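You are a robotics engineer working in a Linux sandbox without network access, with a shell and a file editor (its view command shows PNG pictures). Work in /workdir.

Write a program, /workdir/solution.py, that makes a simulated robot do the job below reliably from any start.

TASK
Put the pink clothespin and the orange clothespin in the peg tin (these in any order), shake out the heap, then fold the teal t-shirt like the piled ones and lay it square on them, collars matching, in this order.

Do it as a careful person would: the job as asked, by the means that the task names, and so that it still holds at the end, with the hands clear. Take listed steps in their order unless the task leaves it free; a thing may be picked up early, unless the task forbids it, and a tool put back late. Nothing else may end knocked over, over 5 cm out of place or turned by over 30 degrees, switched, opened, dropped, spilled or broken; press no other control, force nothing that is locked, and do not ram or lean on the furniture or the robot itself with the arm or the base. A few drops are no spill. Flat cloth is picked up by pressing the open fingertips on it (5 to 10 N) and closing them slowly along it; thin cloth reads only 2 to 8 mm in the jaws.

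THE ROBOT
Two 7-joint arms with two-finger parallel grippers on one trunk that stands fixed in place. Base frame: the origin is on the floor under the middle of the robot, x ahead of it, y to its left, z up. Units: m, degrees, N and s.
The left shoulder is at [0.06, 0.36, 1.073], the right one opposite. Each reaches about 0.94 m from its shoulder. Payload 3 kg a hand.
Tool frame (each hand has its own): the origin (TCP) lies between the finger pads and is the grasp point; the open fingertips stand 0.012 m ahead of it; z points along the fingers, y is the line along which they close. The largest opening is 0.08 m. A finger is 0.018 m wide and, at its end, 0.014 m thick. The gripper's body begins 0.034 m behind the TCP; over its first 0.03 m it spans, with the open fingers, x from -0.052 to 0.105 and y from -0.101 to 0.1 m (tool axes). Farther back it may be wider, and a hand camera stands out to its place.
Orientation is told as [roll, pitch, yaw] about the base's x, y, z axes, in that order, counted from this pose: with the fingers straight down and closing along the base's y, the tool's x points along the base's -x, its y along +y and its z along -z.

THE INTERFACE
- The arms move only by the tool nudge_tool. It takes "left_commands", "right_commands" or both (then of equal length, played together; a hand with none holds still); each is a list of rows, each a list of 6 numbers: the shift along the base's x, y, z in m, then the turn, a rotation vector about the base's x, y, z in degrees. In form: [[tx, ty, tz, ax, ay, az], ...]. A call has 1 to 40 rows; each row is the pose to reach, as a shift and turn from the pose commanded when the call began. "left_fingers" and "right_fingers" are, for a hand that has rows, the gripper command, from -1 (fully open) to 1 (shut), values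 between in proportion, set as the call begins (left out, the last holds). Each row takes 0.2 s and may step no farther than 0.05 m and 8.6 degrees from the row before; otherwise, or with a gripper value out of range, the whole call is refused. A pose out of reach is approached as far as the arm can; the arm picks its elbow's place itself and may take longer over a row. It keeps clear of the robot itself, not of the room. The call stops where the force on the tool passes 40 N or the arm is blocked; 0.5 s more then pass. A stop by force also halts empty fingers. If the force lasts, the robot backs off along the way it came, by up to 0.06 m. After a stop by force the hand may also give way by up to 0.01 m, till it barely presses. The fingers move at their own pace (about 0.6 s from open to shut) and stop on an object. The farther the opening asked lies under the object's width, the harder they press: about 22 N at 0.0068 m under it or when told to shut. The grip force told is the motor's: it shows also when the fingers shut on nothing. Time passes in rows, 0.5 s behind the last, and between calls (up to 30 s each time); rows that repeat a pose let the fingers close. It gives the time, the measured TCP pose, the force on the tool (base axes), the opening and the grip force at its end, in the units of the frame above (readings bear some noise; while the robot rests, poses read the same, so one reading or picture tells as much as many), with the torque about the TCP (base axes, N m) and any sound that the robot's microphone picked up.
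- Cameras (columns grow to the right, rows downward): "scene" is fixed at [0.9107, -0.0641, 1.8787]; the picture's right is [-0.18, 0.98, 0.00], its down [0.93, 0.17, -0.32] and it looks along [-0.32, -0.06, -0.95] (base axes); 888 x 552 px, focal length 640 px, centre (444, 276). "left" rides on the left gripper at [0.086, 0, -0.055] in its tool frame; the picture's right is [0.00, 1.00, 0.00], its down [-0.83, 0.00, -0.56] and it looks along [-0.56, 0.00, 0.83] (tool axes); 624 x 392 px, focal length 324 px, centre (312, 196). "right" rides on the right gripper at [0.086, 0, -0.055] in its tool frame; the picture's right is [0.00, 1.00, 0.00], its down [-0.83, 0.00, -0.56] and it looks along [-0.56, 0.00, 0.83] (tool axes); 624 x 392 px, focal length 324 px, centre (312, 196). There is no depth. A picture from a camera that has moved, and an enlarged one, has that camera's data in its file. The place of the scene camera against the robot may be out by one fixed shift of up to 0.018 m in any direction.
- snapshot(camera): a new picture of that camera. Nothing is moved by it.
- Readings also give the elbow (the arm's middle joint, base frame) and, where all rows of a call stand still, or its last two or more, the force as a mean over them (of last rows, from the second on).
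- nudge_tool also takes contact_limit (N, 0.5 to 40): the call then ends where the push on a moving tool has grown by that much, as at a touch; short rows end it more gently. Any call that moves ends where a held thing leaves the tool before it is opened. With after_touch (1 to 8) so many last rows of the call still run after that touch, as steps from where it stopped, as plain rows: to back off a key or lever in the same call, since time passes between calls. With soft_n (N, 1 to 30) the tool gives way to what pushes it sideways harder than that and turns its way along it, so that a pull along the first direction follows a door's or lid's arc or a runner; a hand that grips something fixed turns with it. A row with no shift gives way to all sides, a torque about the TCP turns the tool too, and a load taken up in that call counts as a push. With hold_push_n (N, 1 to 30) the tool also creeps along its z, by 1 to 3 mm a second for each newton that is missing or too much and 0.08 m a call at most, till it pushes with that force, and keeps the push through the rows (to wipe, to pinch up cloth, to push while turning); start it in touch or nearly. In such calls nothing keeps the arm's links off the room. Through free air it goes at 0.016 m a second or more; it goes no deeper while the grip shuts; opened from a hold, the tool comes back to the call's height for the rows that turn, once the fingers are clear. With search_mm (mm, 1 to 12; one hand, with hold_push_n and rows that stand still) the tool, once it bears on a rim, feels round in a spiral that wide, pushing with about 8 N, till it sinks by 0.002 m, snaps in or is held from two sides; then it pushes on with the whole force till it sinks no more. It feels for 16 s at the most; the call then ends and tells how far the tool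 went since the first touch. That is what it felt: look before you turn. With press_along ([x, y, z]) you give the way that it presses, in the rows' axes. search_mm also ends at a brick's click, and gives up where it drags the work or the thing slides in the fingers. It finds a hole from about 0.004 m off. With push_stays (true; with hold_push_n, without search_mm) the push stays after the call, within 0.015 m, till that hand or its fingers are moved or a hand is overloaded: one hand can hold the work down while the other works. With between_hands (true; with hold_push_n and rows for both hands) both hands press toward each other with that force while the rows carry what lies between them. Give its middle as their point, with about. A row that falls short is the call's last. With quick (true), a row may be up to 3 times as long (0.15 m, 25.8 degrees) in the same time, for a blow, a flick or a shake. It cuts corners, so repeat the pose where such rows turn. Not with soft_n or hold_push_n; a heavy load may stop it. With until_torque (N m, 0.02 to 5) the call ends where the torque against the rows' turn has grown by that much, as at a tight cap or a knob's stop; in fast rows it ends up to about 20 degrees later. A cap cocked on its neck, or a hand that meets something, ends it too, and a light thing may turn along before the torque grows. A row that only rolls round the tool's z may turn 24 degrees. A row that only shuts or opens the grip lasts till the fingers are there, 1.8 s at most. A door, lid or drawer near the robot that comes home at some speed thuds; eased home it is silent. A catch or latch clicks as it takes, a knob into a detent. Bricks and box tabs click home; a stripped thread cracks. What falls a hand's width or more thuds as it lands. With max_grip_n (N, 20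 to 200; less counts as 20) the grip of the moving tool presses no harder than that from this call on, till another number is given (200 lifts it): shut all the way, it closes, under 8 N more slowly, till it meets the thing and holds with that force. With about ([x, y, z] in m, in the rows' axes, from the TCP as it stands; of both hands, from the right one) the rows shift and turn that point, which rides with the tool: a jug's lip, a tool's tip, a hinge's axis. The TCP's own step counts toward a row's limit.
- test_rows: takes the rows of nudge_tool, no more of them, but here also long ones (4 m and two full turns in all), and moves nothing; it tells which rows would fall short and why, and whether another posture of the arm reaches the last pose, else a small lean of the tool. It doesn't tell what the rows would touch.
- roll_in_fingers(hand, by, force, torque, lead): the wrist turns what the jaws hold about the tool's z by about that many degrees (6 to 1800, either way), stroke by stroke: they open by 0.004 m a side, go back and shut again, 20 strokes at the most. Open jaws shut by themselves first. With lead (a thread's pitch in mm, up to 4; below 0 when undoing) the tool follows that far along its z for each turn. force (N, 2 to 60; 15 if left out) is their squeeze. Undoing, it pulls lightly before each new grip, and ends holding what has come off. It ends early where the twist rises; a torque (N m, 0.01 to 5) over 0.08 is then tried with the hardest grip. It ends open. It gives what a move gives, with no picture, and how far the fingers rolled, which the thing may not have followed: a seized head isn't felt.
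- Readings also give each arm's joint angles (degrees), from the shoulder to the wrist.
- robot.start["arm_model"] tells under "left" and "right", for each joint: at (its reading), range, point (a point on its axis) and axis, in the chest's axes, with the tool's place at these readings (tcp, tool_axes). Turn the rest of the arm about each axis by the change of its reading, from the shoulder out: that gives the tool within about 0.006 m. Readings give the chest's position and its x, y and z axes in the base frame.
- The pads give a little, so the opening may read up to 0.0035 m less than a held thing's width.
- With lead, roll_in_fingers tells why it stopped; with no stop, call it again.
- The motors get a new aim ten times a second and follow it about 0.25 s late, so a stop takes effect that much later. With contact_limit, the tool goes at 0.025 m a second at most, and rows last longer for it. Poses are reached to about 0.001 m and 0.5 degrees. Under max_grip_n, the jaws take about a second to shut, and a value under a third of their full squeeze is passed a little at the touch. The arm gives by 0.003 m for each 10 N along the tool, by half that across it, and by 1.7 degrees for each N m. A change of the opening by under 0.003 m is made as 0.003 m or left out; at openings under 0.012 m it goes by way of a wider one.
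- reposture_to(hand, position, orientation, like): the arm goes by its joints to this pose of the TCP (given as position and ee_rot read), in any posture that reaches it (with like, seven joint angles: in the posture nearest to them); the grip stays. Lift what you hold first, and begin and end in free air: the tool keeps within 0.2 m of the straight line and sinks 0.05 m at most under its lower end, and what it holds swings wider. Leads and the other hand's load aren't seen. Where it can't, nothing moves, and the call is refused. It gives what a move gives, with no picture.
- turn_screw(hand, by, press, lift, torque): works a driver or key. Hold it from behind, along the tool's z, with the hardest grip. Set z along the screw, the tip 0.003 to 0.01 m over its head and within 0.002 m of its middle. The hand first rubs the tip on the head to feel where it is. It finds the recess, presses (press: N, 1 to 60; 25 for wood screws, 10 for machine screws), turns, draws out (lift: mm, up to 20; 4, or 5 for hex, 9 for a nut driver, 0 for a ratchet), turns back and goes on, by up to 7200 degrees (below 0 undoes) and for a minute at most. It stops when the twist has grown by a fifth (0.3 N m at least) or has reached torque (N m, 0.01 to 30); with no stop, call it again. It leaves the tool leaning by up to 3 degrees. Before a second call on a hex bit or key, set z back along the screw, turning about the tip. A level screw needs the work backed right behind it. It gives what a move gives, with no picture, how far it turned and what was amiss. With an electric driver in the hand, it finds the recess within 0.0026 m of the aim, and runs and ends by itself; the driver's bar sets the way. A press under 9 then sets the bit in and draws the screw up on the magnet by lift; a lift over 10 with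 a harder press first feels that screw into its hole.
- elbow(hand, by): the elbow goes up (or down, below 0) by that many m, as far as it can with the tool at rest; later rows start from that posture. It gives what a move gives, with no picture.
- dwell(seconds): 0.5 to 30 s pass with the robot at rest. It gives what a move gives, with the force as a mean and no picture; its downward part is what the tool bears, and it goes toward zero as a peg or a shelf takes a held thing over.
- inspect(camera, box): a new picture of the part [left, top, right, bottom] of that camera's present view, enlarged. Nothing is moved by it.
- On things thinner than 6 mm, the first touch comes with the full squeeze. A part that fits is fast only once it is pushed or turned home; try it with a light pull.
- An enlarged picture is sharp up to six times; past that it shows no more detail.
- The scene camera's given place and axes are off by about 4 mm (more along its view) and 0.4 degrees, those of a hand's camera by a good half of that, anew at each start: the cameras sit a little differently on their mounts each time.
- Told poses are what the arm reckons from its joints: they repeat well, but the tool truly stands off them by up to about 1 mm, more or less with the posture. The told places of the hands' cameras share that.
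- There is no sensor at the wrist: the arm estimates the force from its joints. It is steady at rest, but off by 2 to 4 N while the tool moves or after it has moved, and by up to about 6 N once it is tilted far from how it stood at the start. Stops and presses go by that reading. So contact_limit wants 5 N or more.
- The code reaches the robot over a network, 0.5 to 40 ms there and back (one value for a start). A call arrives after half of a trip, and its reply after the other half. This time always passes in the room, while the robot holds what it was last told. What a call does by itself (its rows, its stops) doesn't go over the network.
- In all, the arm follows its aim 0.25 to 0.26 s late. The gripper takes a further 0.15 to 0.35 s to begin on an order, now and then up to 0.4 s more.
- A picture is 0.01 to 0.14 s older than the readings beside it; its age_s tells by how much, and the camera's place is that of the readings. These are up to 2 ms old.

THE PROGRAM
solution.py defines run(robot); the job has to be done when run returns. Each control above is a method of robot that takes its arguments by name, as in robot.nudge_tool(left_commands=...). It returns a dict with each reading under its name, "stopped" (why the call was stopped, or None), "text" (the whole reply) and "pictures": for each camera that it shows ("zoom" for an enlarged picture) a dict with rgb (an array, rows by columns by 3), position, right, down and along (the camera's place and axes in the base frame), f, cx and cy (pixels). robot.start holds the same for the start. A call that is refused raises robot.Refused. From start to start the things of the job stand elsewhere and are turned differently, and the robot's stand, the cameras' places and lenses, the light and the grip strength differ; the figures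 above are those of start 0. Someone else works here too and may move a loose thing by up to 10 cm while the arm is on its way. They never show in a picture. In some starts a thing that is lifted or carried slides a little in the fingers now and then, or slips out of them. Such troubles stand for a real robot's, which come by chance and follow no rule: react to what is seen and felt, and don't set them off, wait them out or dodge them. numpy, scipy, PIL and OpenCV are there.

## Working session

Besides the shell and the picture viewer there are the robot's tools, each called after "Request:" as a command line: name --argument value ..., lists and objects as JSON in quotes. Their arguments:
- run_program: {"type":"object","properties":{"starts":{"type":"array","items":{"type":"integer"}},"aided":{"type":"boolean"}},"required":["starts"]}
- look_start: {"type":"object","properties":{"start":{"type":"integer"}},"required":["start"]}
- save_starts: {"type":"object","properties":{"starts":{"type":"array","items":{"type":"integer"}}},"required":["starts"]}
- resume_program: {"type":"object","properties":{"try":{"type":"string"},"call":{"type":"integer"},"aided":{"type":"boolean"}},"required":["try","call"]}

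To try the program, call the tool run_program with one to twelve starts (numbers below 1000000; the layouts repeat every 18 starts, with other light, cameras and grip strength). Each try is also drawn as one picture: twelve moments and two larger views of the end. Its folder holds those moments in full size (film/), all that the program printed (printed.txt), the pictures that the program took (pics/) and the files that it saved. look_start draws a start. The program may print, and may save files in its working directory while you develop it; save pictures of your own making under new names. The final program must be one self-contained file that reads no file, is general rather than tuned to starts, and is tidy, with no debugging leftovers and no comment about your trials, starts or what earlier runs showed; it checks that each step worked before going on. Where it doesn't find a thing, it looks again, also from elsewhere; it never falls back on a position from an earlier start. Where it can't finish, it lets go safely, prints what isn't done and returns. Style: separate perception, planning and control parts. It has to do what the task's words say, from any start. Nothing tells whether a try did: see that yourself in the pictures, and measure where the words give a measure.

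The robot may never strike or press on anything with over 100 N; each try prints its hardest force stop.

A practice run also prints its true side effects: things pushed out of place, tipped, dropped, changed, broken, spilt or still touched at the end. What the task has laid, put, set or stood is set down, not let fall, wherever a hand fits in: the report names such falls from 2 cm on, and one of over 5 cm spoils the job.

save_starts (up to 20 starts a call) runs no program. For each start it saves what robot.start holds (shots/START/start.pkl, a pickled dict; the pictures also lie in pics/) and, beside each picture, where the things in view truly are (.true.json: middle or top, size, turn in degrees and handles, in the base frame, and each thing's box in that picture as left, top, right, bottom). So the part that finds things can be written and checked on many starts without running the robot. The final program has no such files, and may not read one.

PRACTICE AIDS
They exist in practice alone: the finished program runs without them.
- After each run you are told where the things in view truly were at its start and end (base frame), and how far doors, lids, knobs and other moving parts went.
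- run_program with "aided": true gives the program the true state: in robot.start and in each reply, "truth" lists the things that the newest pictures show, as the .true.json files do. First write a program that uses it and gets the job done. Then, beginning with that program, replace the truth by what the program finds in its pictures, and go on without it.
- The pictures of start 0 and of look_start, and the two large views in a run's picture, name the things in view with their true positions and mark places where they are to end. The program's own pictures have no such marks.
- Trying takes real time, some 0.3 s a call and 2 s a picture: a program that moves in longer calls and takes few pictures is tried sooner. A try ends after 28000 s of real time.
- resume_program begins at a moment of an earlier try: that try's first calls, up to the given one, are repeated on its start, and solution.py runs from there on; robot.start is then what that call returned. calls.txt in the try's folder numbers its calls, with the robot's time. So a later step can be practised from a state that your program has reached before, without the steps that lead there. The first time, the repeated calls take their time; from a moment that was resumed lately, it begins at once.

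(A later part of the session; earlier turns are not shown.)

```bash
cd /workdir && cat mock.py && cat kin.py && cat clear.py && cat tmp/q3.py && cat data.py && cat lg.py
```

```text
import sys,runpy,numpy as np,pickle,os
from kin import *
from ctl import R0
class Refused(Exception): pass
class Mock:
    Refused=Refused
    def __init__(s,n=7,q=None,K=None):
        s.start=pickle.load(open(f'/workdir/shots/{n}/start.pkl','rb')); s.t=0
        s.q={h:np.array(q[h] if q else s.start[h+'_joint angles'],float) for h in ('left','right')}
        s.cmd={h:fk(h,s.q[h]) for h in s.q}; s.gap={h:0.08 for h in s.q}
        K=K or [[0.51,-0.47,0.79],[0.94,-0.45,0.75],[1.13,0.06,0.75],[0.52,0.06,0.72],[0.70,0.18,0.75]]
        s.truth=[{'name':'teal t-shirt','own_corners':K[:4],'neck':K[4],'lies_open':1,'corners':[],'top_z':0,'centre':[0.73,0,0.79]}]
        import json; s.truth+=[t for t in json.load(open(f'/workdir/shots/{n}/pics/000_scene.true.json'))['things'] if 'teal' not in t['name']]; s.start['truth']=s.truth
        if q: s.start.update(s.reply())
    def reply(s):
        if s.t>20: s.truth[0]['neck']=[0.79,-0.17,0.75]
        d=dict(s.start); d.update(time=s.t,stopped=None,truth=s.truth)
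        for h in s.q:
            P,T=fk(h,s.q[h]); d[h+'_position']=P.round(4).tolist(); d[h+'_ee_rot']=Rot.from_matrix(T@R0).as_euler("xyz",degrees=True).round(2).tolist(); d[h+'_joint angles']=s.q[h].round().tolist(); d[h+'_finger_gap']=s.gap[h]
        return d
    def snapshot(s,camera): return s.reply()
    def reposture_to(s,hand,position,orientation,like=None):
        R=rpy(*orientation); q,e,a=ik(hand,position,R,like if like is not None else s.q[hand],200)
        if e>0.002: print('reposture fails',hand,position)
        s.q[hand]=q; s.cmd[hand]=(np.array(position,float),R); s.t+=2; return s.reply()
    def dwell(s,seconds): s.t+=seconds; return s.reply()
    def nudge_tool(s,quick=False,**a):
        k=3 if quick else 1; s.n=getattr(s,'n',0)+1
        for h in s.q:
            if h+'_commands' not in a: continue
            rows=np.array(a[h+'_commands']); assert 1<=len(rows)<=40
            if h+'_fingers' in a: s.gap[h]=max(0.003,(1-a[h+'_fingers'])*0.04)
            p0,Ra=s.cmd[h]; prev=np.zeros(6); worst=0; dq=0
            for r in rows:
                assert np.linalg.norm(r[:3]-prev[:3])<=0.05*k+1e-9
                assert (Rot.from_rotvec(r[3:],degrees=True)*Rot.from_rotvec(prev[3:],degrees=True).inv()).magnitude()<=np.radians(8.6*k)
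                prev=r; s.cmd[h]=(p0+r[:3],Rot.from_rotvec(r[3:],degrees=True).as_matrix()@Ra)
                q,e,an=ik(h,*s.cmd[h],s.q[h]); dq=max(dq,np.abs(q-s.q[h]).max()); s.q[h]=q; worst=max(worst,e)
            if worst>0.002 or dq>25: print('call',s.n,h,'short %.3f'%worst,'dq %.0f'%dq,s.cmd[h][0].round(3),s.q[h].round())
        s.t+=0.5+0.2*len(rows); return s.reply()
if __name__=='__main__':
    q=eval(sys.argv[2]) if len(sys.argv)>2 else None
    m=Mock(int(sys.argv[1]),q and {'left':q[0],'right':q[1]})
    os.chdir('/workdir/tmp'); open('log.txt','w')
    runpy.run_path('/workdir/solution.py')['run'](m); print('time',m.t); os.system('grep -A30 Traceback log.txt')
import numpy as np, pickle
from scipy.spatial.transform import Rotation as Rot
from scipy.optimize import least_squares
from ctl import rpy, frame
M=pickle.load(open('/workdir/shots/0/start.pkl','rb'))['arm_model']
CH=np.array([0,0,1.073])
def rod(a,t):
    K=np.array([[0,-a[2],a[1]],[a[2],0,-a[0]],[-a[1],a[0],0]]); return np.eye(3)+np.sin(t)*K+(1-np.cos(t))*K@K
def fk(h,q,full=False):
    m=M[h]; R=np.eye(3); t=np.zeros(3); pts=[]; axs=[]
    for i in range(7):
        a=np.array(m['axis'][i]); a/=np.linalg.norm(a); p=np.array(m['point'][i])
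        pts.append(R@p+t+CH); axs.append(R@a)
        Ri=rod(a,np.radians(q[i]-m['at'][i])); t=t+R@(p-Ri@p); R=R@Ri
    P=R@np.array(m['tcp'])+t+CH; T=R@np.array(m['tool_axes']).T
    return (P,T,np.array(pts),np.array(axs)) if full else (P,T)
def ik(h,p,R,q0=None,it=60):
    m=M[h]; q=np.array(m['at'] if q0 is None else q0,float); lo,hi=np.array(m['range']).T
    for _ in range(it):
        P,T,pts,axs=fk(h,q,True)
        e=np.r_[np.array(p)-P,0.3*Rot.from_matrix(R@T.T).as_rotvec()]
        if np.linalg.norm(e)<2e-4: break
        J=np.vstack([np.cross(axs,P-pts).T,0.3*axs.T])
        free=np.ones(7,bool)
        for _ in range(2):
            Jf=J*free; dq=np.degrees(Jf.T@np.linalg.solve(Jf@Jf.T+1e-4*np.eye(6),e))
            free&=~(((q>=hi-1e-6)&(dq>0))|((q<=lo+1e-6)&(dq<0)))
        dq*=min(1,10/max(1e-9,np.abs(dq).max()))
        q=np.clip(q+dq,lo,hi)
    return q,np.linalg.norm(e[:3]),np.degrees(np.linalg.norm(e[3:])/0.3)
def follow(h,way,q0=None,verbose=True):
    q=np.array(M[h]['at'] if q0 is None else q0,float)
    for p,R in way:
        P,T=fk(h,q); rv=Rot.from_matrix(R@T.T).as_rotvec(); worst=0
        for i in range(1,11):
            q,e,a=ik(h,P+(np.array(p)-P)*i/10,Rot.from_rotvec(rv*i/10).as_matrix()@T,q); worst=max(worst,e)
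        if verbose: print(h,np.round(p,2),'q',np.round(q),'err %.3f %.1f worst %.3f'%(e,a,worst))
    return q
def ik3(h,p,R,q3=0,yaw=None):
    """posture with joint 3 held"""
    sh=np.array([0.06,0.36 if h=='left' else -0.36]); az=-np.degrees(np.arctan2(*(np.array(p[:2])-sh)[::-1]))
    best=None
    for q7 in (-150,-60,30,100):
        def f(x):
            P,T=fk(h,np.insert(x,2,q3)); return np.r_[P-p,0.3*Rot.from_matrix(R@T.T).as_rotvec()]
        lo,hi=np.delete(np.array(M[h]['range']),2,0).T
        r=least_squares(f,np.clip([az,20,100,0,50,q7],lo+1,hi-1),bounds=(lo,hi))
        k=r.cost*1e6+abs(r.x[3])/100
        if best is None or k<best[0]: best=(k,np.insert(r.x,2,q3))
    return best[1]
from kin import *
def segs(h,q):
    P,T,pts,axs=fk(h,q,True)
    return [pts[1],pts[3],pts[5],pts[6],P-0.10*T[:,2],P]
def clearance(ql,qr):
    def dense(S): return np.array([a+(b-a)*t for a,b in zip(S,S[1:]) for t in np.linspace(0,1,8)])
    A,B=dense(segs('left',ql)),dense(segs('right',qr)); D=np.linalg.norm(A[:,None]-B[None],axis=2); i,j=np.unravel_index(D.argmin(),D.shape)
    return round(D.min(),3),i//8,j//8
import sys,time; sys.path.insert(0,'.')
from data import *
exec(open('src/a_head.py').read()+open('src/b_see.py').read())
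for run in sorted(glob.glob('runs/017_*')):
    D=list(pics(run)); w=loadpic(D[1][0]); w['last_row']=280; w=wood_colour(w); out=[]
    for k in (4,11,18):
        p=loadpic(D[k][0]); p['last_row']=280; p['wood']=w; tin=find_tin(p); T=D[k][2]
        out.append((tin and sorted(c[0] for c in pins_in(p,tin)),[c[0] for c in('orange','pink') if c+' clothespin' in T and T[c+' clothespin']['centre'][1]>0.22]))
    print(run,out)
import glob,json,re
from lib import *
def pics(run):
    """pictures of a run with the logged truth"""
    fs=[f for f in sorted(glob.glob(run+'/pics/*.png')) if not f.split('/')[-1].startswith('000')]
    L=[l for l in open(run+'/log.txt') if ' PIC ' in l]
    for f,l in zip(fs,L):
        assert l.split()[2] in f,(f,l)
        yield f,l.split()[3],{t['name']:t for t in json.loads(l[l.index('['):])}
import sys,re,json
names=[a[1:] for a in sys.argv[1:] if a.startswith('+')]
for d in [a for a in sys.argv[1:] if not a.startswith('+')]:
    L=open(d+'/log.txt').read().split('\n'); print('==',d); out=[]; last={}; rt=0
    for i,l in enumerate(L):
        m=re.match(r'#(\d+) \[(.*?)s rt(\d+)\] (\S+).*? stop=(.*)',l)
        if m:
            g=[re.search(r'gap (\S+)',L[i+k]).group(1) for k in (1,2)]; rt=m.group(3)
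            st='' if m.group(5)=='None' else ' !!'+m.group(5)[:90]
            key=(round(float(g[0])*1000),round(float(g[1])*1000))
            if key!=last.get('g') or st: out.append(f"{m.group(1)} {m.group(2)}s {m.group(4)} {key[0]}/{key[1]}{st}")
            last['g']=key
        elif ' PIC ' in l:
            for t in json.loads(l[l.index('['):]):
                if any(n in t['name'] for n in names):
                    v=(t.get('centre') or t.get('top'),t.get('yaw'))
                    if v!=last.get(t['name']): out.append(f"<{l.split()[0]} {t['name'][:6]} {v}>")
                    last[t['name']]=v
        elif l and not l.startswith('    '): out.append('\n  '+l+'\n')
    print('; '.join(out),'rt',rt)
```

```bash
cd /workdir && cat common.py && cat ctl.py && cat exp.py && cat chain.py
```

```text
def shirt(c,cam='scene'):
    r=c.r.snapshot(camera=cam)
    t=[x for x in r.get('truth',[]) if x['name']=='teal t-shirt']
    if not t:
        t=[x for x in c.r.snapshot(camera='scene').get('truth',[]) if x['name']=='teal t-shirt']
    t=t[0]; print('   SHIRT',t['own_corners'],t['neck'],t['lies_open'],t['corners'],t['top_z']); return np.array(t['own_corners']+[t['neck']])
SH={'left':np.array([0.06,0.36]),'right':np.array([0.06,-0.36])}
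def lean(h,p,yaw,tilt):
    d=np.array(p[:2])-SH[h]; d/=np.linalg.norm(d)
    return Rot.from_rotvec(np.radians(tilt)*np.array([d[1],-d[0],0])).as_matrix()@rpy(0,0,yaw)
def fwd(yaw,tilt): return Rot.from_euler('y',-tilt,degrees=True).as_matrix()@rpy(0,0,yaw)
def need(h,p):
    return float(np.interp(np.linalg.norm(np.array(p[:2])-SH[h]),[0.785,0.83,0.86,0.875],[0,15,30,45]))
def pinch(c,h,p,yaw,gap=0.045,z=0.75):
    R=lean(h,p,yaw,need(h,p))
    c.path({h:[([p[0],p[1],z+0.13],R),([p[0],p[1],z+0.035],R)]},fingers={h:fing(gap)},tag='above')
    c.move(h,[p[0],p[1],z+0.008],contact_limit=6,tag='touch')
    c.move(h,f=1,tag='close')
def pinch2(c,P,yaw,gap=0.03):
    R={h:lean(h,P[h],yaw[h],need(h,P[h])) for h in P}
    c.path({h:[(np.array(P[h])+[0,0,0.13],R[h]),(np.array(P[h])+[0,0,0.035],R[h])] for h in P},fingers={h:fing(gap) for h in P},tag='above')
    for h in P: c.move(h,np.array(P[h])+[0,0,0.006],contact_limit=6,tag='touch')
    c.path({h:[(None,None)] for h in P},fingers={h:1 for h in P},tag='close')
STARTX={0.5046:0,0.6081:1,0.5667:2,0.6719:3,0.3334:4,0.4792:5,0.4814:6,0.4078:7,0.5684:8,0.4058:9,0.4815:10,0.3344:11,0.4837:12,0.4057:13,0.524:14,0.5711:15,0.4077:16,0.6441:17}
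def view(c,y=-0.13):
    c.move2([0.52,y+0.2,1.3],rpy(0,10,0),[0.52,y-0.2,1.3],rpy(0,10,0),tag='view',step=0.1,turn=20,quick=True,hold=1)
    c.snap('left'); c.snap('right'); return shirt(c)
def auto(h,p,yaw,least=0,reach=0.695):
    r=np.linalg.norm(np.array(p[:2])-SH[h]); dz=p[2]-1.073
    t=np.radians(np.arange(least,95,1.0))
    d=np.hypot(r-0.207*np.sin(t)-0.088*np.cos(t),dz+0.207*np.cos(t)-0.088*np.sin(t))
    ok=np.nonzero(d<=max(reach,d.min()+0.004))[0][0]
    return lean(h,p,yaw,np.degrees(t[ok]))
def soft(h,p,yaw):
    r=np.linalg.norm(np.array(p[:2])-SH[h])
    return lean(h,p,yaw,float(np.clip(50+100*(r-0.7)+100*max(p[2]-1.45,-0.35),15,85)))
import numpy as np, time
def print(*a):
    with open("log.txt","a") as f: f.write(" ".join(map(str,a))+"\n")
from scipy.spatial.transform import Rotation as Rot, Slerp
R0=np.diag([-1.,1.,-1.])
def rpy(r=0,p=0,y=0): return Rot.from_euler('xyz',[r,p,y],degrees=True).as_matrix()@R0
def frame(z,x):
    z=np.array(z,float); z/=np.linalg.norm(z); x=np.array(x,float); x=x-z*(x@z); x/=np.linalg.norm(x)
    return np.stack([x,np.cross(z,x),z],1)
def fing(gap): return float(np.clip(1-gap/0.04,-1,1))
class Ctl:
    def __init__(s,robot):
        s.r=robot; s.last=robot.start; s.cmd={}; s.t0=time.time()
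        for h in ('left','right'): s.sync(h)
    def pos(s,h): return np.array(s.last[h+'_position'])
    def rot(s,h): return rpy(*s.last[h+'_ee_rot'])
    def gap(s,h): return s.last[h+'_finger_gap']
    def force(s,h): return np.array(s.last[h+'_wrist_force'])
    def sync(s,h): s.cmd[h]=(s.pos(h),s.rot(h))
    def log(s,tag=''):
        L=s.last
        print(f"[{L['time']:.1f}s rt{time.time()-s.t0:.0f}] {tag} stop={L['stopped']}")
        for h in ('left','right'):
            print('    ',h[0],L[h+'_position'],L[h+'_ee_rot'],'F',L[h+'_wrist_force'],'gap',L[h+'_finger_gap'],'q',L[h+'_joint angles'])
    def rows(s,poses,fingers=None,tag='',**kw):
        """poses: hand -> list of (p,R), equal lengths"""
        k=3 if kw.get('quick') else 1
        fine={h:[] for h in poses}; cur=dict(s.cmd)
        for i in range(len(next(iter(poses.values())))):
            m=1
            for h in poses:
                p,R=poses[h][i]; a=np.linalg.norm(Rot.from_matrix(R@cur[h][1].T).as_rotvec(degrees=True))
                m=max(m,int(np.ceil(np.linalg.norm(p-cur[h][0])/(0.0497*k))),int(np.ceil(a/(8.55*k))))
            if m>1: print('   split row',i,m)
            for h in poses:
                p,R=poses[h][i]; p0,Ra=cur[h]; rv=Rot.from_matrix(R@Ra.T).as_rotvec()
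                fine[h]+=[(p0+(p-p0)*j/m,Rot.from_rotvec(rv*j/m).as_matrix()@Ra) for j in range(1,m+1)]; cur[h]=(p,R)
        poses=fine
        n=len(next(iter(poses.values())))
        for a in range(0,n,40):
            args=dict(kw)
            for h,ps in poses.items():
                p0,Ra=s.cmd[h]
                args[h+'_commands']=[list(map(float,np.r_[p-p0,Rot.from_matrix(R@Ra.T).as_rotvec(degrees=True)])) for p,R in ps[a:a+40]]
                if fingers and h in fingers and a==0: args[h+'_fingers']=float(fingers[h])
            s.last=s.r.nudge_tool(**args)
            for h,ps in poses.items():
                p,R=ps[a:a+40][-1]
                if s.last['stopped'] or np.linalg.norm(p-s.pos(h))>0.006 or 'hold_push_n' in kw: s.sync(h)
                else: s.cmd[h]=(np.array(p,float),R)
            if s.last['stopped']: break
        s.log(tag)
        return s.last
    def path(s,way,step=0.045,turn=8.0,hold=0,**kw):
        """way: hand -> list of waypoints (p,R); p or R may be None"""
        poses={h:[] for h in way}; cur={h:s.cmd[h] for h in way}
        for k in range(len(next(iter(way.values())))):
            seg={}; n=1
            for h in way:
                p,R=way[h][k]; p0,Ra=cur[h]
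                p=p0 if p is None else np.array(p,float); R=Ra if R is None else R
                rv=Rot.from_matrix(R@Ra.T).as_rotvec()
                n=max(n,int(np.ceil(np.linalg.norm(p-p0)/step-1e-6)),int(np.ceil(np.degrees(np.linalg.norm(rv))/turn-1e-6)))
                seg[h]=(p0,Ra,p,rv); cur[h]=(p,R)
            for h,(p0,Ra,p,rv) in seg.items():
                poses[h]+=[(p0+(p-p0)*i/n,Rot.from_rotvec(rv*i/n).as_matrix()@Ra) for i in range(1,n+1)]
        for h in way: poses[h]+=[poses[h][-1]]*hold
        return s.rows(poses,**kw)
    def move(s,h,p=None,R=None,f=None,**kw):
        return s.path({h:[(p,R)]},fingers=None if f is None else {h:f},**kw)
    def move2(s,pl=None,Rl=None,pr=None,Rr=None,f=None,**kw):
        return s.path({'left':[(pl,Rl)],'right':[(pr,Rr)]},fingers=None if f is None else {'left':f,'right':f},**kw)
    def jump(s,h,p,R,like):
        s.last=s.r.reposture_to(hand=h,position=list(map(float,p)),orientation=list(map(float,Rot.from_matrix(R@R0).as_euler('xyz',degrees=True))),like=list(map(float,like)))
        s.sync(h); s.log('jump')
    def snap(s,c):
        r=s.r.snapshot(camera=c); return r['pictures'][c]
    def truth(s,name):
        for t in s.last.get('truth',[]):
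            if t['name']==name: return t
def pin2(c,P,R,gap=0.03,seq=False):
    W={h:[(np.array(P[h])+[0,0,0.10],R[h]),(np.array(P[h])+[0,0,0.032],R[h])] for h in P}
    if seq:
        for h in P: c.path({h:W[h]},fingers={h:fing(gap)},tag='above')
    else: c.path(W,fingers={h:fing(gap) for h in P},tag='above')
    assert not c.last['stopped']
    todo=list(P)
    for k in range(3):
        c.rows({h:[c.cmd[h]]*7 for h in todo},hold_push_n=8,tag='press')
        c.rows({h:[c.cmd[h]] for h in todo},fingers={h:1 for h in todo},hold_push_n=8,tag='close')
        todo=[h for h in todo if c.gap(h)<0.001]
        if not todo: return
        gap+=0.015
        c.path({h:[(np.array(P[h])+[0.006*(k+1)*(1 if h=='left' else -1),0,0.032],R[h])] for h in todo},fingers={h:fing(gap) for h in todo},hold=2,tag='again')
    assert 0
def tl(yaw,t): return rpy(0,0,yaw)@Rot.from_euler('y',t,degrees=True).as_matrix()

def pair(l,phi,d,a,b,yl=-90,yr=90):
    l=np.array(l,float); r=l+d*np.array([np.sin(np.radians(phi)),-np.cos(np.radians(phi)),0])
    return (l,lean('left',l,phi+yl,a)),(r,lean('right',r,phi+yr,b))
def run(robot):
    c=Ctl(robot)
    l,r=c.pos('left'),c.pos('right')
    c.move2([0.525,l[1]+0.005,0.775],None,[0.51,r[1]+0.012,0.80],None,tag='lower')
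    c.move2(f=fing(0.035),tag='open')
    c.move2([0.48,l[1],0.88],None,[0.47,r[1],0.91],None,tag='up')
    K=shirt(c)
    n=K[4][:2]; hem=K[1][:2]-[0.22,0.012]; v=(n-hem)/np.linalg.norm(n-hem); u=np.array([-v[1],v[0]]); m=n-0.333*v
    P={'left':np.r_[m+0.143*u,0.75],'right':np.r_[m-0.143*u,0.75]}; print(P); R={'left':tl(-15,-18),'right':tl(175,15)}
    c.jump('left',[0.5,0.1,0.95],R['left'],[35,20,0,115,-15,35,45])
    c.jump('right',P['right']+[0,0,0.13],R['right'],[-3,55,30,65,-35,45,-150])
    c.move('left',P['left']+[-0.03,0.1,0.1])
    pin2(c,P,R,0.035,True); shirt(c)
    d=P['right'][0]-P['left'][0]+0.005
    def play(L,tag,**k):
        w=[pair(l,phi,d,a,b,**Y) for l,phi,a,b in L]; W={'left':[a[0] for a in w],'right':[a[1] for a in w]}
        c.path(W,tag=tag,**k); return shirt(c)
    l=P['left']; Y={}
    play([([l[0]-0.01,l[1]+0.04,0.9],80,20,20),([l[0],l[1]+0.12,1.19],55,25,25)],'lift')
    play([([0.72,-0.02,1.17],15,40,30),([0.885,-0.03,1.12],0,60,45)],'rotate',hold=3); c.snap('left'); c.snap('right')
    K=play([([0.86,-0.03,1.09],0,58,42),([0.77,-0.03,1.045],0,45,32),([0.57,-0.03,0.86],0,25,15),([0.47,-0.03,0.79],0,20,10)],'lay',step=0.035)
    c.move('right',f=fing(0.05),tag='open')
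    c.move('right',c.pos('right')+[0.02,-0.03,0.10])
    c.path({'right':[([0.66,-0.2,1.02],rpy(0,0,90)),([0.76,-0.06,1.0],rpy(0,0,90))]},tag='look'); c.snap('right'); K=shirt(c)
    for k,(gap,dx) in enumerate([(0.06,-0.035),(0.08,-0.04),(0.08,-0.06)]):
        p=np.array([K[4][0]+dx,K[4][1]+0.143,0.75]); print('shoulder',p)
        pin2(c,{'right':p},{'right':rpy(0,0,90)},gap); c.snap('right')
        c.move('right',p+[-0.02,0,0.15],tag='try'); c.snap('right'); c.snap('left'); Q=shirt(c)
        if Q[0][2]>0.765 or k==2: break
        c.move('right',p+[0,0,0.02]); c.move('right',f=fing(gap)); c.move('right',p+[0,0,0.2]); c.snap('right'); K=shirt(c)
    d=np.linalg.norm((p-c.pos('left'))[:2])-0.005; print('d',d)
    Y=dict(yl=-180,yr=0)
    play([([0.49,0.0,0.92],80,20,5),([0.56,0.07,1.27],50,20,25)],'lift')
    play([([0.70,0.12,1.28],15,35,35),([0.82,0.12,1.27],0,45,45)],'rotate',hold=2); c.snap('left'); c.snap('right')
    X=0.845; g=lambda s,h,t:([X-s,0.12,0.75+h],0,t,t)
    play([g(0.015,0.5,45),g(0.175,0.34,30),g(0.305,0.32,15)],'out',step=0.035); c.snap('left'); c.snap('right')
    play([g(0.28,0.30,15),g(0.025,0.05,14),g(0,0.03,14)],'back',step=0.035)
    c.move2(f=fing(0.045),tag='open')
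    play([g(0,0.14,20)],'up')
    c.jump('left',[0.52,0.2,1.3],rpy(0,10,0),[30,-4,-10,88,1,105,19]); view(c,0)
import numpy as np
def sim(start,rows,L,floor,dtrow=0.2,tau=0.1,cq=1.5,cl=0.3,mu=0.6,tail=0.5,N=18,dt=0.002,trace=False):
    """batch over leading axis: rows (B,K,2), start (B,2); scalars may be (B,)"""
    rows=np.asarray(rows,float); B,K,_=rows.shape; start=np.broadcast_to(np.asarray(start,float),(B,2))
    f=lambda a:np.broadcast_to(np.asarray(a,float),(B,)).copy()
    L,dtrow,tau,cq,cl,mu=map(f,(L,dtrow,tau,cq,cl,mu)); l=(L/N)[:,None]
    X=start[:,None,:]+np.stack([np.zeros((B,N+1)),-l*np.arange(N+1)],-1); V=np.zeros_like(X)
    W=np.concatenate([start[:,None],rows],1); h1=start.copy(); h2=start.copy(); out=[]; ar=np.arange(B)
    for k in range(int(((dtrow*K).max()+tail)/dt)):
        s=np.minimum(k*dt/dtrow,K-1e-9); i=s.astype(int); aim=W[ar,i]+(W[ar,i+1]-W[ar,i])*(s-i)[:,None]
        h1+=(aim-h1)*(dt/tau*2)[:,None]; h2+=(h1-h2)*(dt/tau*2)[:,None]
        T=np.gradient(X,axis=1); T/=np.linalg.norm(T,axis=2,keepdims=True)+1e-9; n=np.stack([-T[...,1],T[...,0]],-1); vn=(V*n).sum(-1,keepdims=True)
        V+=dt*(-cq[:,None,None]*vn*abs(vn)*n-cl[:,None,None]*V); V[...,1]-=9.81*dt
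        P=X+V*dt; P[:,0]=h2
        for it in range(8):
            for a in (0,1):
                d=P[:,a+1::2]-P[:,a:-1:2]; r=np.linalg.norm(d,axis=2,keepdims=True)+1e-12; c=d*(1-l[...,None]/r)/2
                P[:,a:-1:2]+=c; P[:,a+1::2]-=c; P[:,0]=h2
        pen=np.maximum(floor(P[...,0])-P[...,1],0); pen[:,0]=0; P[...,1]+=pen
        dx=P[...,0]-X[...,0]; P[...,0]-=np.clip(dx,-mu[:,None]*pen,mu[:,None]*pen)
        V=(P-X)/dt; X=P
        if trace and k%25==0: out.append(X.copy())
    return (X,np.array(out)) if trace else X
pile=lambda x:np.where(x<0.55,0,np.interp(x,[0.55,0.57,0.94,0.99],[0.75,0.789,0.789,0.75]))
table=lambda x:np.where(x<0.55,0,0.75)
if __name__=='__main__':
    T=[[(0.53,1.36),(0.67,1.36),(0.80,1.34),(0.85,1.21),(0.85,1.07),(0.80,0.95),(0.80,0.95)],
       [(0.53,1.36),(0.67,1.36),(0.80,1.36),(0.84,1.33),(0.82,1.20),(0.78,1.07),(0.74,0.95)],
       [(0.53,1.36),(0.67,1.36),(0.80,1.36),(0.82,1.23),(0.78,1.10),(0.72,0.98),(0.72,0.98)]]
    import itertools
    C=list(itertools.product((0.2,0.25,0.3),(0.1,0.2),(0.5,1.5,4),(0.2,1.0)))
    A=np.repeat(np.array(C),3,0); R=np.array(T*len(C))
    a=sim((0.4,1.36),R,0.44,pile,*A.T)[:,-1,0].reshape(-1,3); b=sim((0.4,1.36),R,0.54,table,*A.T)[:,-1,0].reshape(-1,3)
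    for c,x,y in zip(C,a,b): print(c,x.round(2),y.round(2))
```

```bash
cd /workdir && cat exp_fold.py; echo ------; cat lib.py; echo -----; cat mont.py; cat crop.py; ls runs/016_start7 runs/005_start7 runs/006_start7; nproc; free -g
```

```text
def pin2(c,P,R,gap=0.03):
    c.path({h:[(np.array(P[h])+[0,0,0.10],R[h]),(np.array(P[h])+[0,0,0.03],R[h])] for h in P},fingers={h:fing(gap) for h in P},tag='above')
    assert not c.last['stopped']
    for h in P: c.move(h,np.array(P[h])+[0,0,0.006],contact_limit=6,tag='touch')
    c.path({h:[(None,None)] for h in P},fingers={h:1 for h in P},tag='close')
    assert all(c.gap(h)>0.001 for h in P)
def tl(yaw,t): return rpy(0,0,yaw)@Rot.from_euler('y',t,degrees=True).as_matrix()
def sidefold(c):
    l,r=c.pos('left'),c.pos('right')
    c.move2([0.565,l[1],0.775],None,[0.58,r[1],0.812],None,tag='lower')
    c.move2(f=fing(0.035),tag='open')
    c.move2([0.55,l[1],0.88],None,[0.56,r[1],0.91],None,tag='up')
    K=shirt(c)
    hem=(K[0]+K[1])[:2]/2; n=K[4][:2]; v=(n-hem)/np.linalg.norm(n-hem); u=np.array([-v[1],v[0]])
    P={'left':np.r_[n+0.143*u-0.04*v,0.75],'right':np.r_[hem+0.143*u+0.012*v,0.789]}; print(P)
    pin2(c,P,{'left':rpy(0,0,-90),'right':rpy(0,0,90)})
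    yl,yr=P['left'][1]+0.005,P['right'][1]+0.005
    def both(x,h,dz=0.015):
        a=np.array([x,yl,0.75+h]); b=np.array([x,yr,0.75+dz+h]); return (a,soft('left',a,-90)),(b,soft('right',b,90))
    def goto(*L,hold=0,**k):
        c.path({'left':[both(*w)[0] for w in L],'right':[both(*w)[1] for w in L]},hold=hold,tag='goto',**k)
    goto((0.66,0.15,0.035),(0.70,0.35),(0.60,0.53))
    a,b=both(0.60,0.53)
    c.move2(a[0]+[0,0.04,0],None,b[0]-[0,0.04,0],None,contact_limit=5,tag='taut')
    d=c.pos('left')[1]-c.pos('right')[1]-0.022; yr=yl-d; print('d',d)
    goto((0.60,0.50),(0.76,0.35),(0.91,0.335),step=0.035); shirt(c); c.snap('left'); c.snap('right')
    goto((0.88,0.31),(0.61,0.05,0.03),(0.585,0.025,0.037),step=0.035); shirt(c)
    c.move2(f=fing(0.035),tag='open')
    goto((0.56,0.12))
    return view(c)
def pair(l,phi,d,tilt=None):
    l=np.array(l,float); r=l+d*np.array([np.sin(np.radians(phi)),-np.cos(np.radians(phi)),0])
    return (l,soft('left',l,phi-90) if tilt is None else lean('left',l,phi-90,tilt)),(r,soft('right',r,phi+90))
def run(robot):
    c=Ctl(robot)
    K=sidefold(c)
    yc=K[4][1]+0.015-0.375
    xs=GX[cloth(c.snap('left'),0.76)&(abs(GY-yc)<0.01)] if hasattr(robot,'inspect') else np.array([0.58,0.86])
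    xn,xf=xs.min(),min(xs.max(),0.88); print('cross',yc,xn,xf)
    P={'left':[xn+0.018,yc,0.75],'right':[xf-0.018,yc,0.75]}; R={'left':tl(0,-15),'right':tl(180,15)}
    c.path({'left':[([0.52,0.07,1.05],R['left'])],'right':[([0.72,-0.3,1.05],tl(90,0))]},quick=True,step=0.1,turn=22,tag='turn')
    c.path({'left':[([0.58,-0.05,0.9],R['left'])],'right':[([0.82,-0.22,0.9],R['right'])]},quick=True,step=0.1,turn=22,tag='turn')
    pin2(c,P,R,0.035); shirt(c)
    d=P['right'][0]-P['left'][0]
    def play(L,tag,path=True,**k):
        w=[pair(*a) for a in L]; W={'left':[a[0] for a in w],'right':[a[1] for a in w]}
        (c.path(W,tag=tag,**k) if path else c.rows(W,tag=tag,**k)); shirt(c)
    l=P['left']
    play([([l[0],yc+0.01,0.95],90,d,20),([l[0],yc+0.03,1.19],90,d,25)],'lift')
    play([([0.50,-0.11,1.20],45,d,30),([0.39,-0.12,1.20],-11,d,40)],'rotate',hold=3)
    sw=lambda x,z,t:([x,-0.2-(x-0.8)*0.2,z],-11,d,t)
    play([sw(0.525,1.2,47),sw(0.66,1.2,54),sw(0.795,1.2,60),sw(0.797,1.22,62),sw(0.797,1.09,58),sw(0.77,0.96,50)],'swing',False,quick=True)
    play([([0.66,-0.24,0.87],-3,d,38),([0.585,-0.262,0.815],2,d,25)],'drag',step=0.035)
    c.move2(f=fing(0.035),tag='open')
    play([([0.55,-0.262,0.9],2,d,25)],'up')
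    view(c,-0.25)
------
import numpy as np, cv2, json, pickle
def loadpic(path):
    p=json.load(open(path.replace('.png','.json')))
    p={k:(np.array(v) if isinstance(v,list) else v) for k,v in p.items()}
    p['rgb']=cv2.imread(path)[:,:,::-1].copy()
    return p
def project(p,X):
    d=np.asarray(X,float)-p['position']
    z=d@p['along']
    return np.stack([p['cx']+p['f']*(d@p['right'])/z,p['cy']+p['f']*(d@p['down'])/z],-1)
def ortho(p,z=0.75,x=(0.4,1.45),y=(-0.75,0.6),res=0.002):
    # top view: up = +x, left = +y
    xs=np.arange(x[1],x[0],-res); ys=np.arange(y[1],y[0],-res)
    X,Y=np.meshgrid(xs,ys,indexing='ij')
    uv=project(p,np.stack([X,Y,np.full_like(X,z)],-1)).astype(np.float32)-0.5
    return cv2.remap(p['rgb'],uv[...,0],uv[...,1],cv2.INTER_CUBIC)
def grid(im,x=(0.4,1.45),y=(-0.75,0.6),res=0.002,step=0.1):
    im=np.ascontiguousarray(im)
    for v in np.arange(np.ceil(x[0]/step)*step,x[1],step):
        r=int((x[1]-v)/res); im[min(r,im.shape[0]-1),::4]=255; cv2.putText(im,f'{v:.1f}',(0,r),0,0.4,(255,255,0),1)
    for v in np.arange(np.ceil(y[0]/step)*step,y[1],step):
        c=int((y[1]-v)/res); im[::4,min(c,im.shape[1]-1)]=255; cv2.putText(im,f'{v:.1f}',(c,12),0,0.4,(255,255,0),1)
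    return im
def save(path,rgb): cv2.imwrite(path,np.ascontiguousarray(rgb[:,:,::-1]))
-----
import sys,cv2,numpy as np,glob
def mont(paths,cols=3,w=600,out='tmp/a.jpg'):
    ims=[]
    for p in paths:
        im=cv2.imread(p) if isinstance(p,str) else p
        im=cv2.resize(im,(w,int(w*im.shape[0]/im.shape[1])),interpolation=cv2.INTER_AREA if w<im.shape[1] else cv2.INTER_CUBIC)
        if isinstance(p,str): cv2.putText(im,p.replace('runs/','').replace('pics/','').replace('.png',''),(3,14),0,0.45,(0,255,255),1)
        ims.append(im)
    h=max(i.shape[0] for i in ims); ims=[np.pad(i,((0,h-i.shape[0]),(0,0),(0,0))) for i in ims]
    while len(ims)%cols: ims.append(ims[0]*0)
    cv2.imwrite(out,np.vstack([np.hstack(ims[i:i+cols]) for i in range(0,len(ims),cols)]),[1,88])
if __name__=='__main__':
    mont([p for a in sys.argv[3:] for p in sorted(glob.glob(a))],int(sys.argv[1]),int(sys.argv[2]))
import sys,glob
from lib import *
from mont import mont
z=float(sys.argv[1]); x0,x1,y0,y1=map(float,sys.argv[2].split(',')); res=float(sys.argv[3]); ims=[]
for a in sys.argv[5:]:
  for f in sorted(glob.glob(a)):
    p=loadpic(f); im=grid(ortho(p,z,(x0,x1),(y0,y1),res),(x0,x1),(y0,y1),res)
    cv2.putText(im,f.replace('runs/','').replace('pics/',''),(40,im.shape[0]-8),0,0.45,(255,255,0),1); ims.append(im[:,:,::-1].copy())
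mont(ims,int(sys.argv[4]),ims[0].shape[1])
runs/005_start7:
calls.txt
film
film.png
pics
printed.txt
solution.py

runs/006_start7:
calls.txt
film
film.png
log.txt
pics
printed.txt
solution.py

runs/016_start7:
calls.txt
film
film.png
log.txt
pics
printed.txt
solution.py
2
               total        used        free      shared  buff/cache   available
Mem:               3           0           3           0           0           3
Swap:              0           0           0
```

```bash
cd /workdir && sed -n '/^def run/,$p' runs/005_start7/solution.py; echo; echo ==== 006; sed -n '/^def run/,$p' runs/006_start7/solution.py; echo ==== 007;  sed -n '/^def run/,$p' runs/007_start7/solution.py; echo ==== 008;  sed -n '/^def run/,$p' runs/008_start7/solution.py;
```

```text
def run(robot):
    c=Ctl(robot); print('wall',time.time())
    var=int(round(robot.start['left_position'][0]*1e4))%2
    t=[x for x in robot.start['truth'] if x['name']=='teal t-shirt'][0]
    p=np.array(t['own_corners'][2]); ctr=np.array(t['centre'])
    p=p+0.015*(ctr-p)/np.linalg.norm(ctr-p)
    c.move('right',[0.5,-0.35,1.1],rpy(0,0,60))
    pinch(c,'left',p,0)
    c.path({'left':[([0.68,0.02,1.2],lean('left',[0.68,0],-30,45)),([0.66,0.0,1.6],lean('left',[0.66,0],-30,88))]},tag='up')
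    P,R=c.cmd['left']
    c.rows({'left':[(P+[0,0,d],R) for d in (-0.04,0.03,-0.04,0.03,0,0)]},quick=True,tag='shake')
    c.path({'left':[([0.66,0.02,1.53],R),([0.62,0.24,1.40],lean('left',[0.62,0.24],-15,70))]},tag='tail')
    K=shirt(c,'right')
    p=K[0]+[0,0.02,0]
    pinch(c,'right',p,90,gap=0.06)
    c.snap('right')
    Rl=lean('left',[0.55,0.36],-90,35); Rr=lean('right',[0.55,-0.36],90,35)
    c.path({'left':[([0.6,0.28,1.45],None),([0.56,0.35,1.36],Rl)],'right':[([0.6,-0.1,1.05],None),([0.56,-0.37,1.36],Rr)]},tag='diag',hold=3)
    K=shirt(c)
    c.path({'left':[([0.60,0.35,1.22],Rl),([0.84,0.33,1.02],Rl),([0.86,0.22,0.88],Rl)],'right':[([0.60,-0.37,1.22],Rr),([0.84,-0.37,1.02],Rr),([0.84,-0.37,0.95],Rr)]},tag='lay')
    K=shirt(c)
    c.move('left',f=fing(0.05),tag='open')
    c.path({'left':[([0.8,0.2,1.05],None),([0.55,0.05,1.1],rpy(0,0,0))]},tag='view')
    K=shirt(c,'left')
    p=K[3]+[0.02,0,0]
    pinch(c,'left',p,-90+0,gap=0.05)
    c.snap('left')
    Rl=lean('left',[0.6,0.36],-90,55); Rr=lean('right',[0.6,-0.36],90,55)
    c.path({'left':[([0.62,0.0,1.1],None),([0.6,0.14,1.5],Rl)],'right':[([0.7,-0.38,1.15],None),([0.6,-0.38,1.5],Rr)]},tag='side',hold=3)
    K=shirt(c); c.snap('left'); c.snap('right')
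    print('wall',time.time())

==== 006
def run(robot):
    c=Ctl(robot); print('wall',time.time())
    n=STARTX[robot.start['left_position'][0]]
    t=[x for x in robot.start['truth'] if x['name']=='teal t-shirt'][0]
    p=np.array(t['own_corners'][2]); ctr=np.array(t['centre'])
    p=p+0.005*(ctr-p)/np.linalg.norm(ctr-p)
    c.move('right',[0.5,-0.30,1.1],fwd(90,0))
    pinch(c,'left',p,0)
    c.path({'left':[([0.68,0.02,1.2],lean('left',[0.68,0],-30,45)),([0.66,-0.04,1.6],lean('left',[0.66,0],-30,88))]},tag='up',hold=2)
    P,R=c.cmd['left']
    c.path({'left':[([0.66,-0.04,1.52],R),([0.64,0.14,1.38],lean('left',[0.62,0.24],-15,70))]},tag='tail')
    K=shirt(c,'right')
    p=K[0]+[0,0.01,0]
    pinch(c,'right',p,90,gap=0.05)
    Rl=fwd(-90,35); Rr=fwd(90,35)
    c.path({'left':[([0.6,0.28,1.45],None),([0.56,0.35,1.30],Rl)],'right':[([0.6,-0.1,1.05],None),([0.56,-0.38,1.30],Rr)]},tag='diag',hold=1)
    c.path({'left':[([0.60,0.35,1.22],Rl),([0.84,0.33,1.02],Rl),([0.86,0.22,0.88],Rl)],'right':[([0.60,-0.38,1.22],Rr),([0.84,-0.38,1.02],Rr),([0.84,-0.38,0.95],Rr)]},tag='lay')
    c.move('left',f=fing(0.04),tag='open')
    c.path({'left':[([0.8,0.2,1.05],None),([0.55,0.05,1.1],rpy(0,0,0))]},tag='view')
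    K=shirt(c,'left')
    p=K[3]+[0.015,0,0]
    pinch(c,'left',p,-90+40,gap=0.04)
    yl,yr=0.055,-0.47
    def both(x,z,tilt,dz=0.09): 
        a=np.array([x,yl,z+dz/2]); b=np.array([x,yr,z-dz/2]); return (a,auto('left',a,-90,30,0.68)),(b,auto('right',b,90,30,0.68))
    a,b=both(0.45,1.42,40)
    c.path({'left':[([0.62,-0.05,1.1],None),a],'right':[([0.7,-0.42,1.15],None),b]},tag='side',hold=3)
    shirt(c)
    V=n%3
    tr={0:[(0.58,1.42,48),(0.71,1.42,58),(0.80,1.40,66),(0.80,1.36,66),(0.76,1.24,58),(0.71,1.12,48),(0.67,1.0,38)],
        1:[(0.58,1.42,48),(0.71,1.42,58),(0.80,1.40,66),(0.76,1.28,58),(0.71,1.15,48),(0.67,1.02,38)],
        2:[(0.55,1.42,48),(0.65,1.42,54),(0.75,1.40,62),(0.82,1.34,66),(0.82,1.24,62),(0.76,1.12,52),(0.68,1.0,40)]}[V]
    rows=[both(*r) for r in tr]
    c.rows({'left':[r[0] for r in rows],'right':[r[1] for r in rows]},quick=True,tag='fling')
    shirt(c)
    c.move2([0.47,yl,0.80],fwd(-90,25),[0.575,yr,0.825],fwd(90,20),tag='drag')
    shirt(c)
    c.move2(f=fing(0.04),tag='open')
    c.move2([0.44,yl,0.9],None,[0.55,yr,0.92],None)
    K=view(c)
    hm=(K[0]+K[1])/2; v=K[4]-hm; v[2]=0; v/=np.linalg.norm(v); u=np.array([-v[1],v[0],0])
    hm=hm+u*0
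    ps=K[4]+0.143*u-0.055*v; ph=hm+0.143*u+0.02*v; ps[2]=0.75; ph[2]=0.79
    pinch2(c,{'left':ps,'right':ph},{'left':-90,'right':90},gap=0.03)
    c.snap('left'); c.snap('right')
    d=np.linalg.norm(ps-ph)+0.005; yr=ph[1]; yl=yr+d
    def b2(x,z,tilt,dr=0.03): return {h:(p,auto(h,p,w,15) if x>0.7 or z>1 else fwd(w,tilt)) for h,p,w in (('left',np.array([x,yl,z]),-90),('right',np.array([x,yr,z+dr]),90))}
    def go(L,**k): c.path({h:[b2(*w)[h] for w in L] for h in ('left','right')},**k)
    go([(0.66,1.0,15),(0.58,1.27,30)],tag='lift',hold=2)
    shirt(c)
    W=(n//3)%2
    if W==0: go([(0.64,1.22,35),(0.88,1.03,50)],tag='flap2')
    else: go([(0.64,1.20,35),(0.90,1.0,52),(0.90,0.97,52)],tag='flap2')
    shirt(c)
    go([(0.80,0.93,38),(0.68,0.82,22),(0.58,0.785,20,0.04)],tag='over')
    shirt(c); c.snap('left'); c.snap('right')
    c.move2(f=fing(0.03),tag='open')
    go([(0.54,0.88,20)])
    view(c)
    print('wall',time.time())
==== 007
def run(robot):
    c=Ctl(robot)
    yl,yr=0.045,-0.47
    def both(x,z,dz=0.07,least=35):
        a=np.array([x,yl,z+dz/2]); b=np.array([x,yr,z-dz/2]); return (a,soft('left',a,-90)),(b,soft('right',b,90))
    def play(tr,tag,quick=True):
        rows=[both(*r) for r in tr]
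        c.rows({'left':[r[0] for r in rows],'right':[r[1] for r in rows]},quick=quick,tag=tag)
    def goto(x,z,hold=0):
        a,b=both(x,z); c.path({'left':[a],'right':[b]},hold=hold,tag='goto')
    goto(0.36,1.43,4); shirt(c)
    play([(0.49,1.43),(0.63,1.43),(0.76,1.43)],'fwd'); shirt(c)
    goto(0.36,1.43,4); shirt(c)
    play([(0.49,1.43),(0.63,1.43),(0.76,1.43),(0.78,1.40),(0.74,1.27),(0.70,1.14),(0.68,1.02)],'fling1'); shirt(c)
    goto(0.70,1.43,4); shirt(c)
    play([(0.57,1.43),(0.44,1.43),(0.34,1.43),(0.47,1.43),(0.61,1.43),(0.75,1.43),(0.78,1.40),(0.74,1.27),(0.70,1.14),(0.68,1.02)],'fling2'); shirt(c)
    goto(0.70,1.43,4); shirt(c)
    play([(0.57,1.43),(0.44,1.43),(0.34,1.43),(0.47,1.43),(0.61,1.43),(0.75,1.43),(0.76,1.29),(0.76,1.15),(0.72,1.02)],'fling3'); shirt(c)
==== 008
def run(robot):
    c=Ctl(robot)
    pinch(c,'left',[0.632,0.0],-45,gap=0.04)
    yl,yr=0.09,-0.465
    def both(x,z,dz=0.0):
        a=np.array([x,yl,z+dz/2]); b=np.array([x,yr,z-dz/2]); return (a,soft('left',a,-90)),(b,soft('right',b,90))
    def play(tr,tag,quick=True):
        rows=[both(*r) for r in tr]
        c.rows({'left':[r[0] for r in rows],'right':[r[1] for r in rows]},quick=quick,tag=tag)
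    def goto(*L,hold=0):
        c.path({'left':[both(*w)[0] for w in L],'right':[both(*w)[1] for w in L]},hold=hold,tag='goto')
    a,b=both(0.6,1.36)
    c.path({'left':[([0.63,0.02,1.0],None),a],'right':[([0.75,-0.42,1.05],None),b]},tag='side')
    c.move2(a[0]+[0,0.04,0],None,b[0]-[0,0.04,0],None,contact_limit=5,tag='taut')
    d=c.pos('left')[1]-c.pos('right')[1]-0.004; yl=yr+d; print('d',d)
    for tr in ([(0.53,1.36),(0.67,1.36),(0.80,1.34),(0.85,1.21),(0.85,1.07),(0.80,0.95)],
               [(0.53,1.36),(0.67,1.36),(0.80,1.36),(0.84,1.33),(0.82,1.20),(0.78,1.07),(0.74,0.95)],
               [(0.53,1.36),(0.67,1.36),(0.80,1.36),(0.82,1.23),(0.78,1.10),(0.72,0.98)]):
        goto((0.6,1.36),(0.40,1.36),hold=4); shirt(c)
        play(tr,'fling'); shirt(c)
        goto((0.56,0.81,-0.03)); shirt(c)
    c.move2(f=fing(0.04),tag='open')
    goto((0.54,0.92))
    view(c)
```

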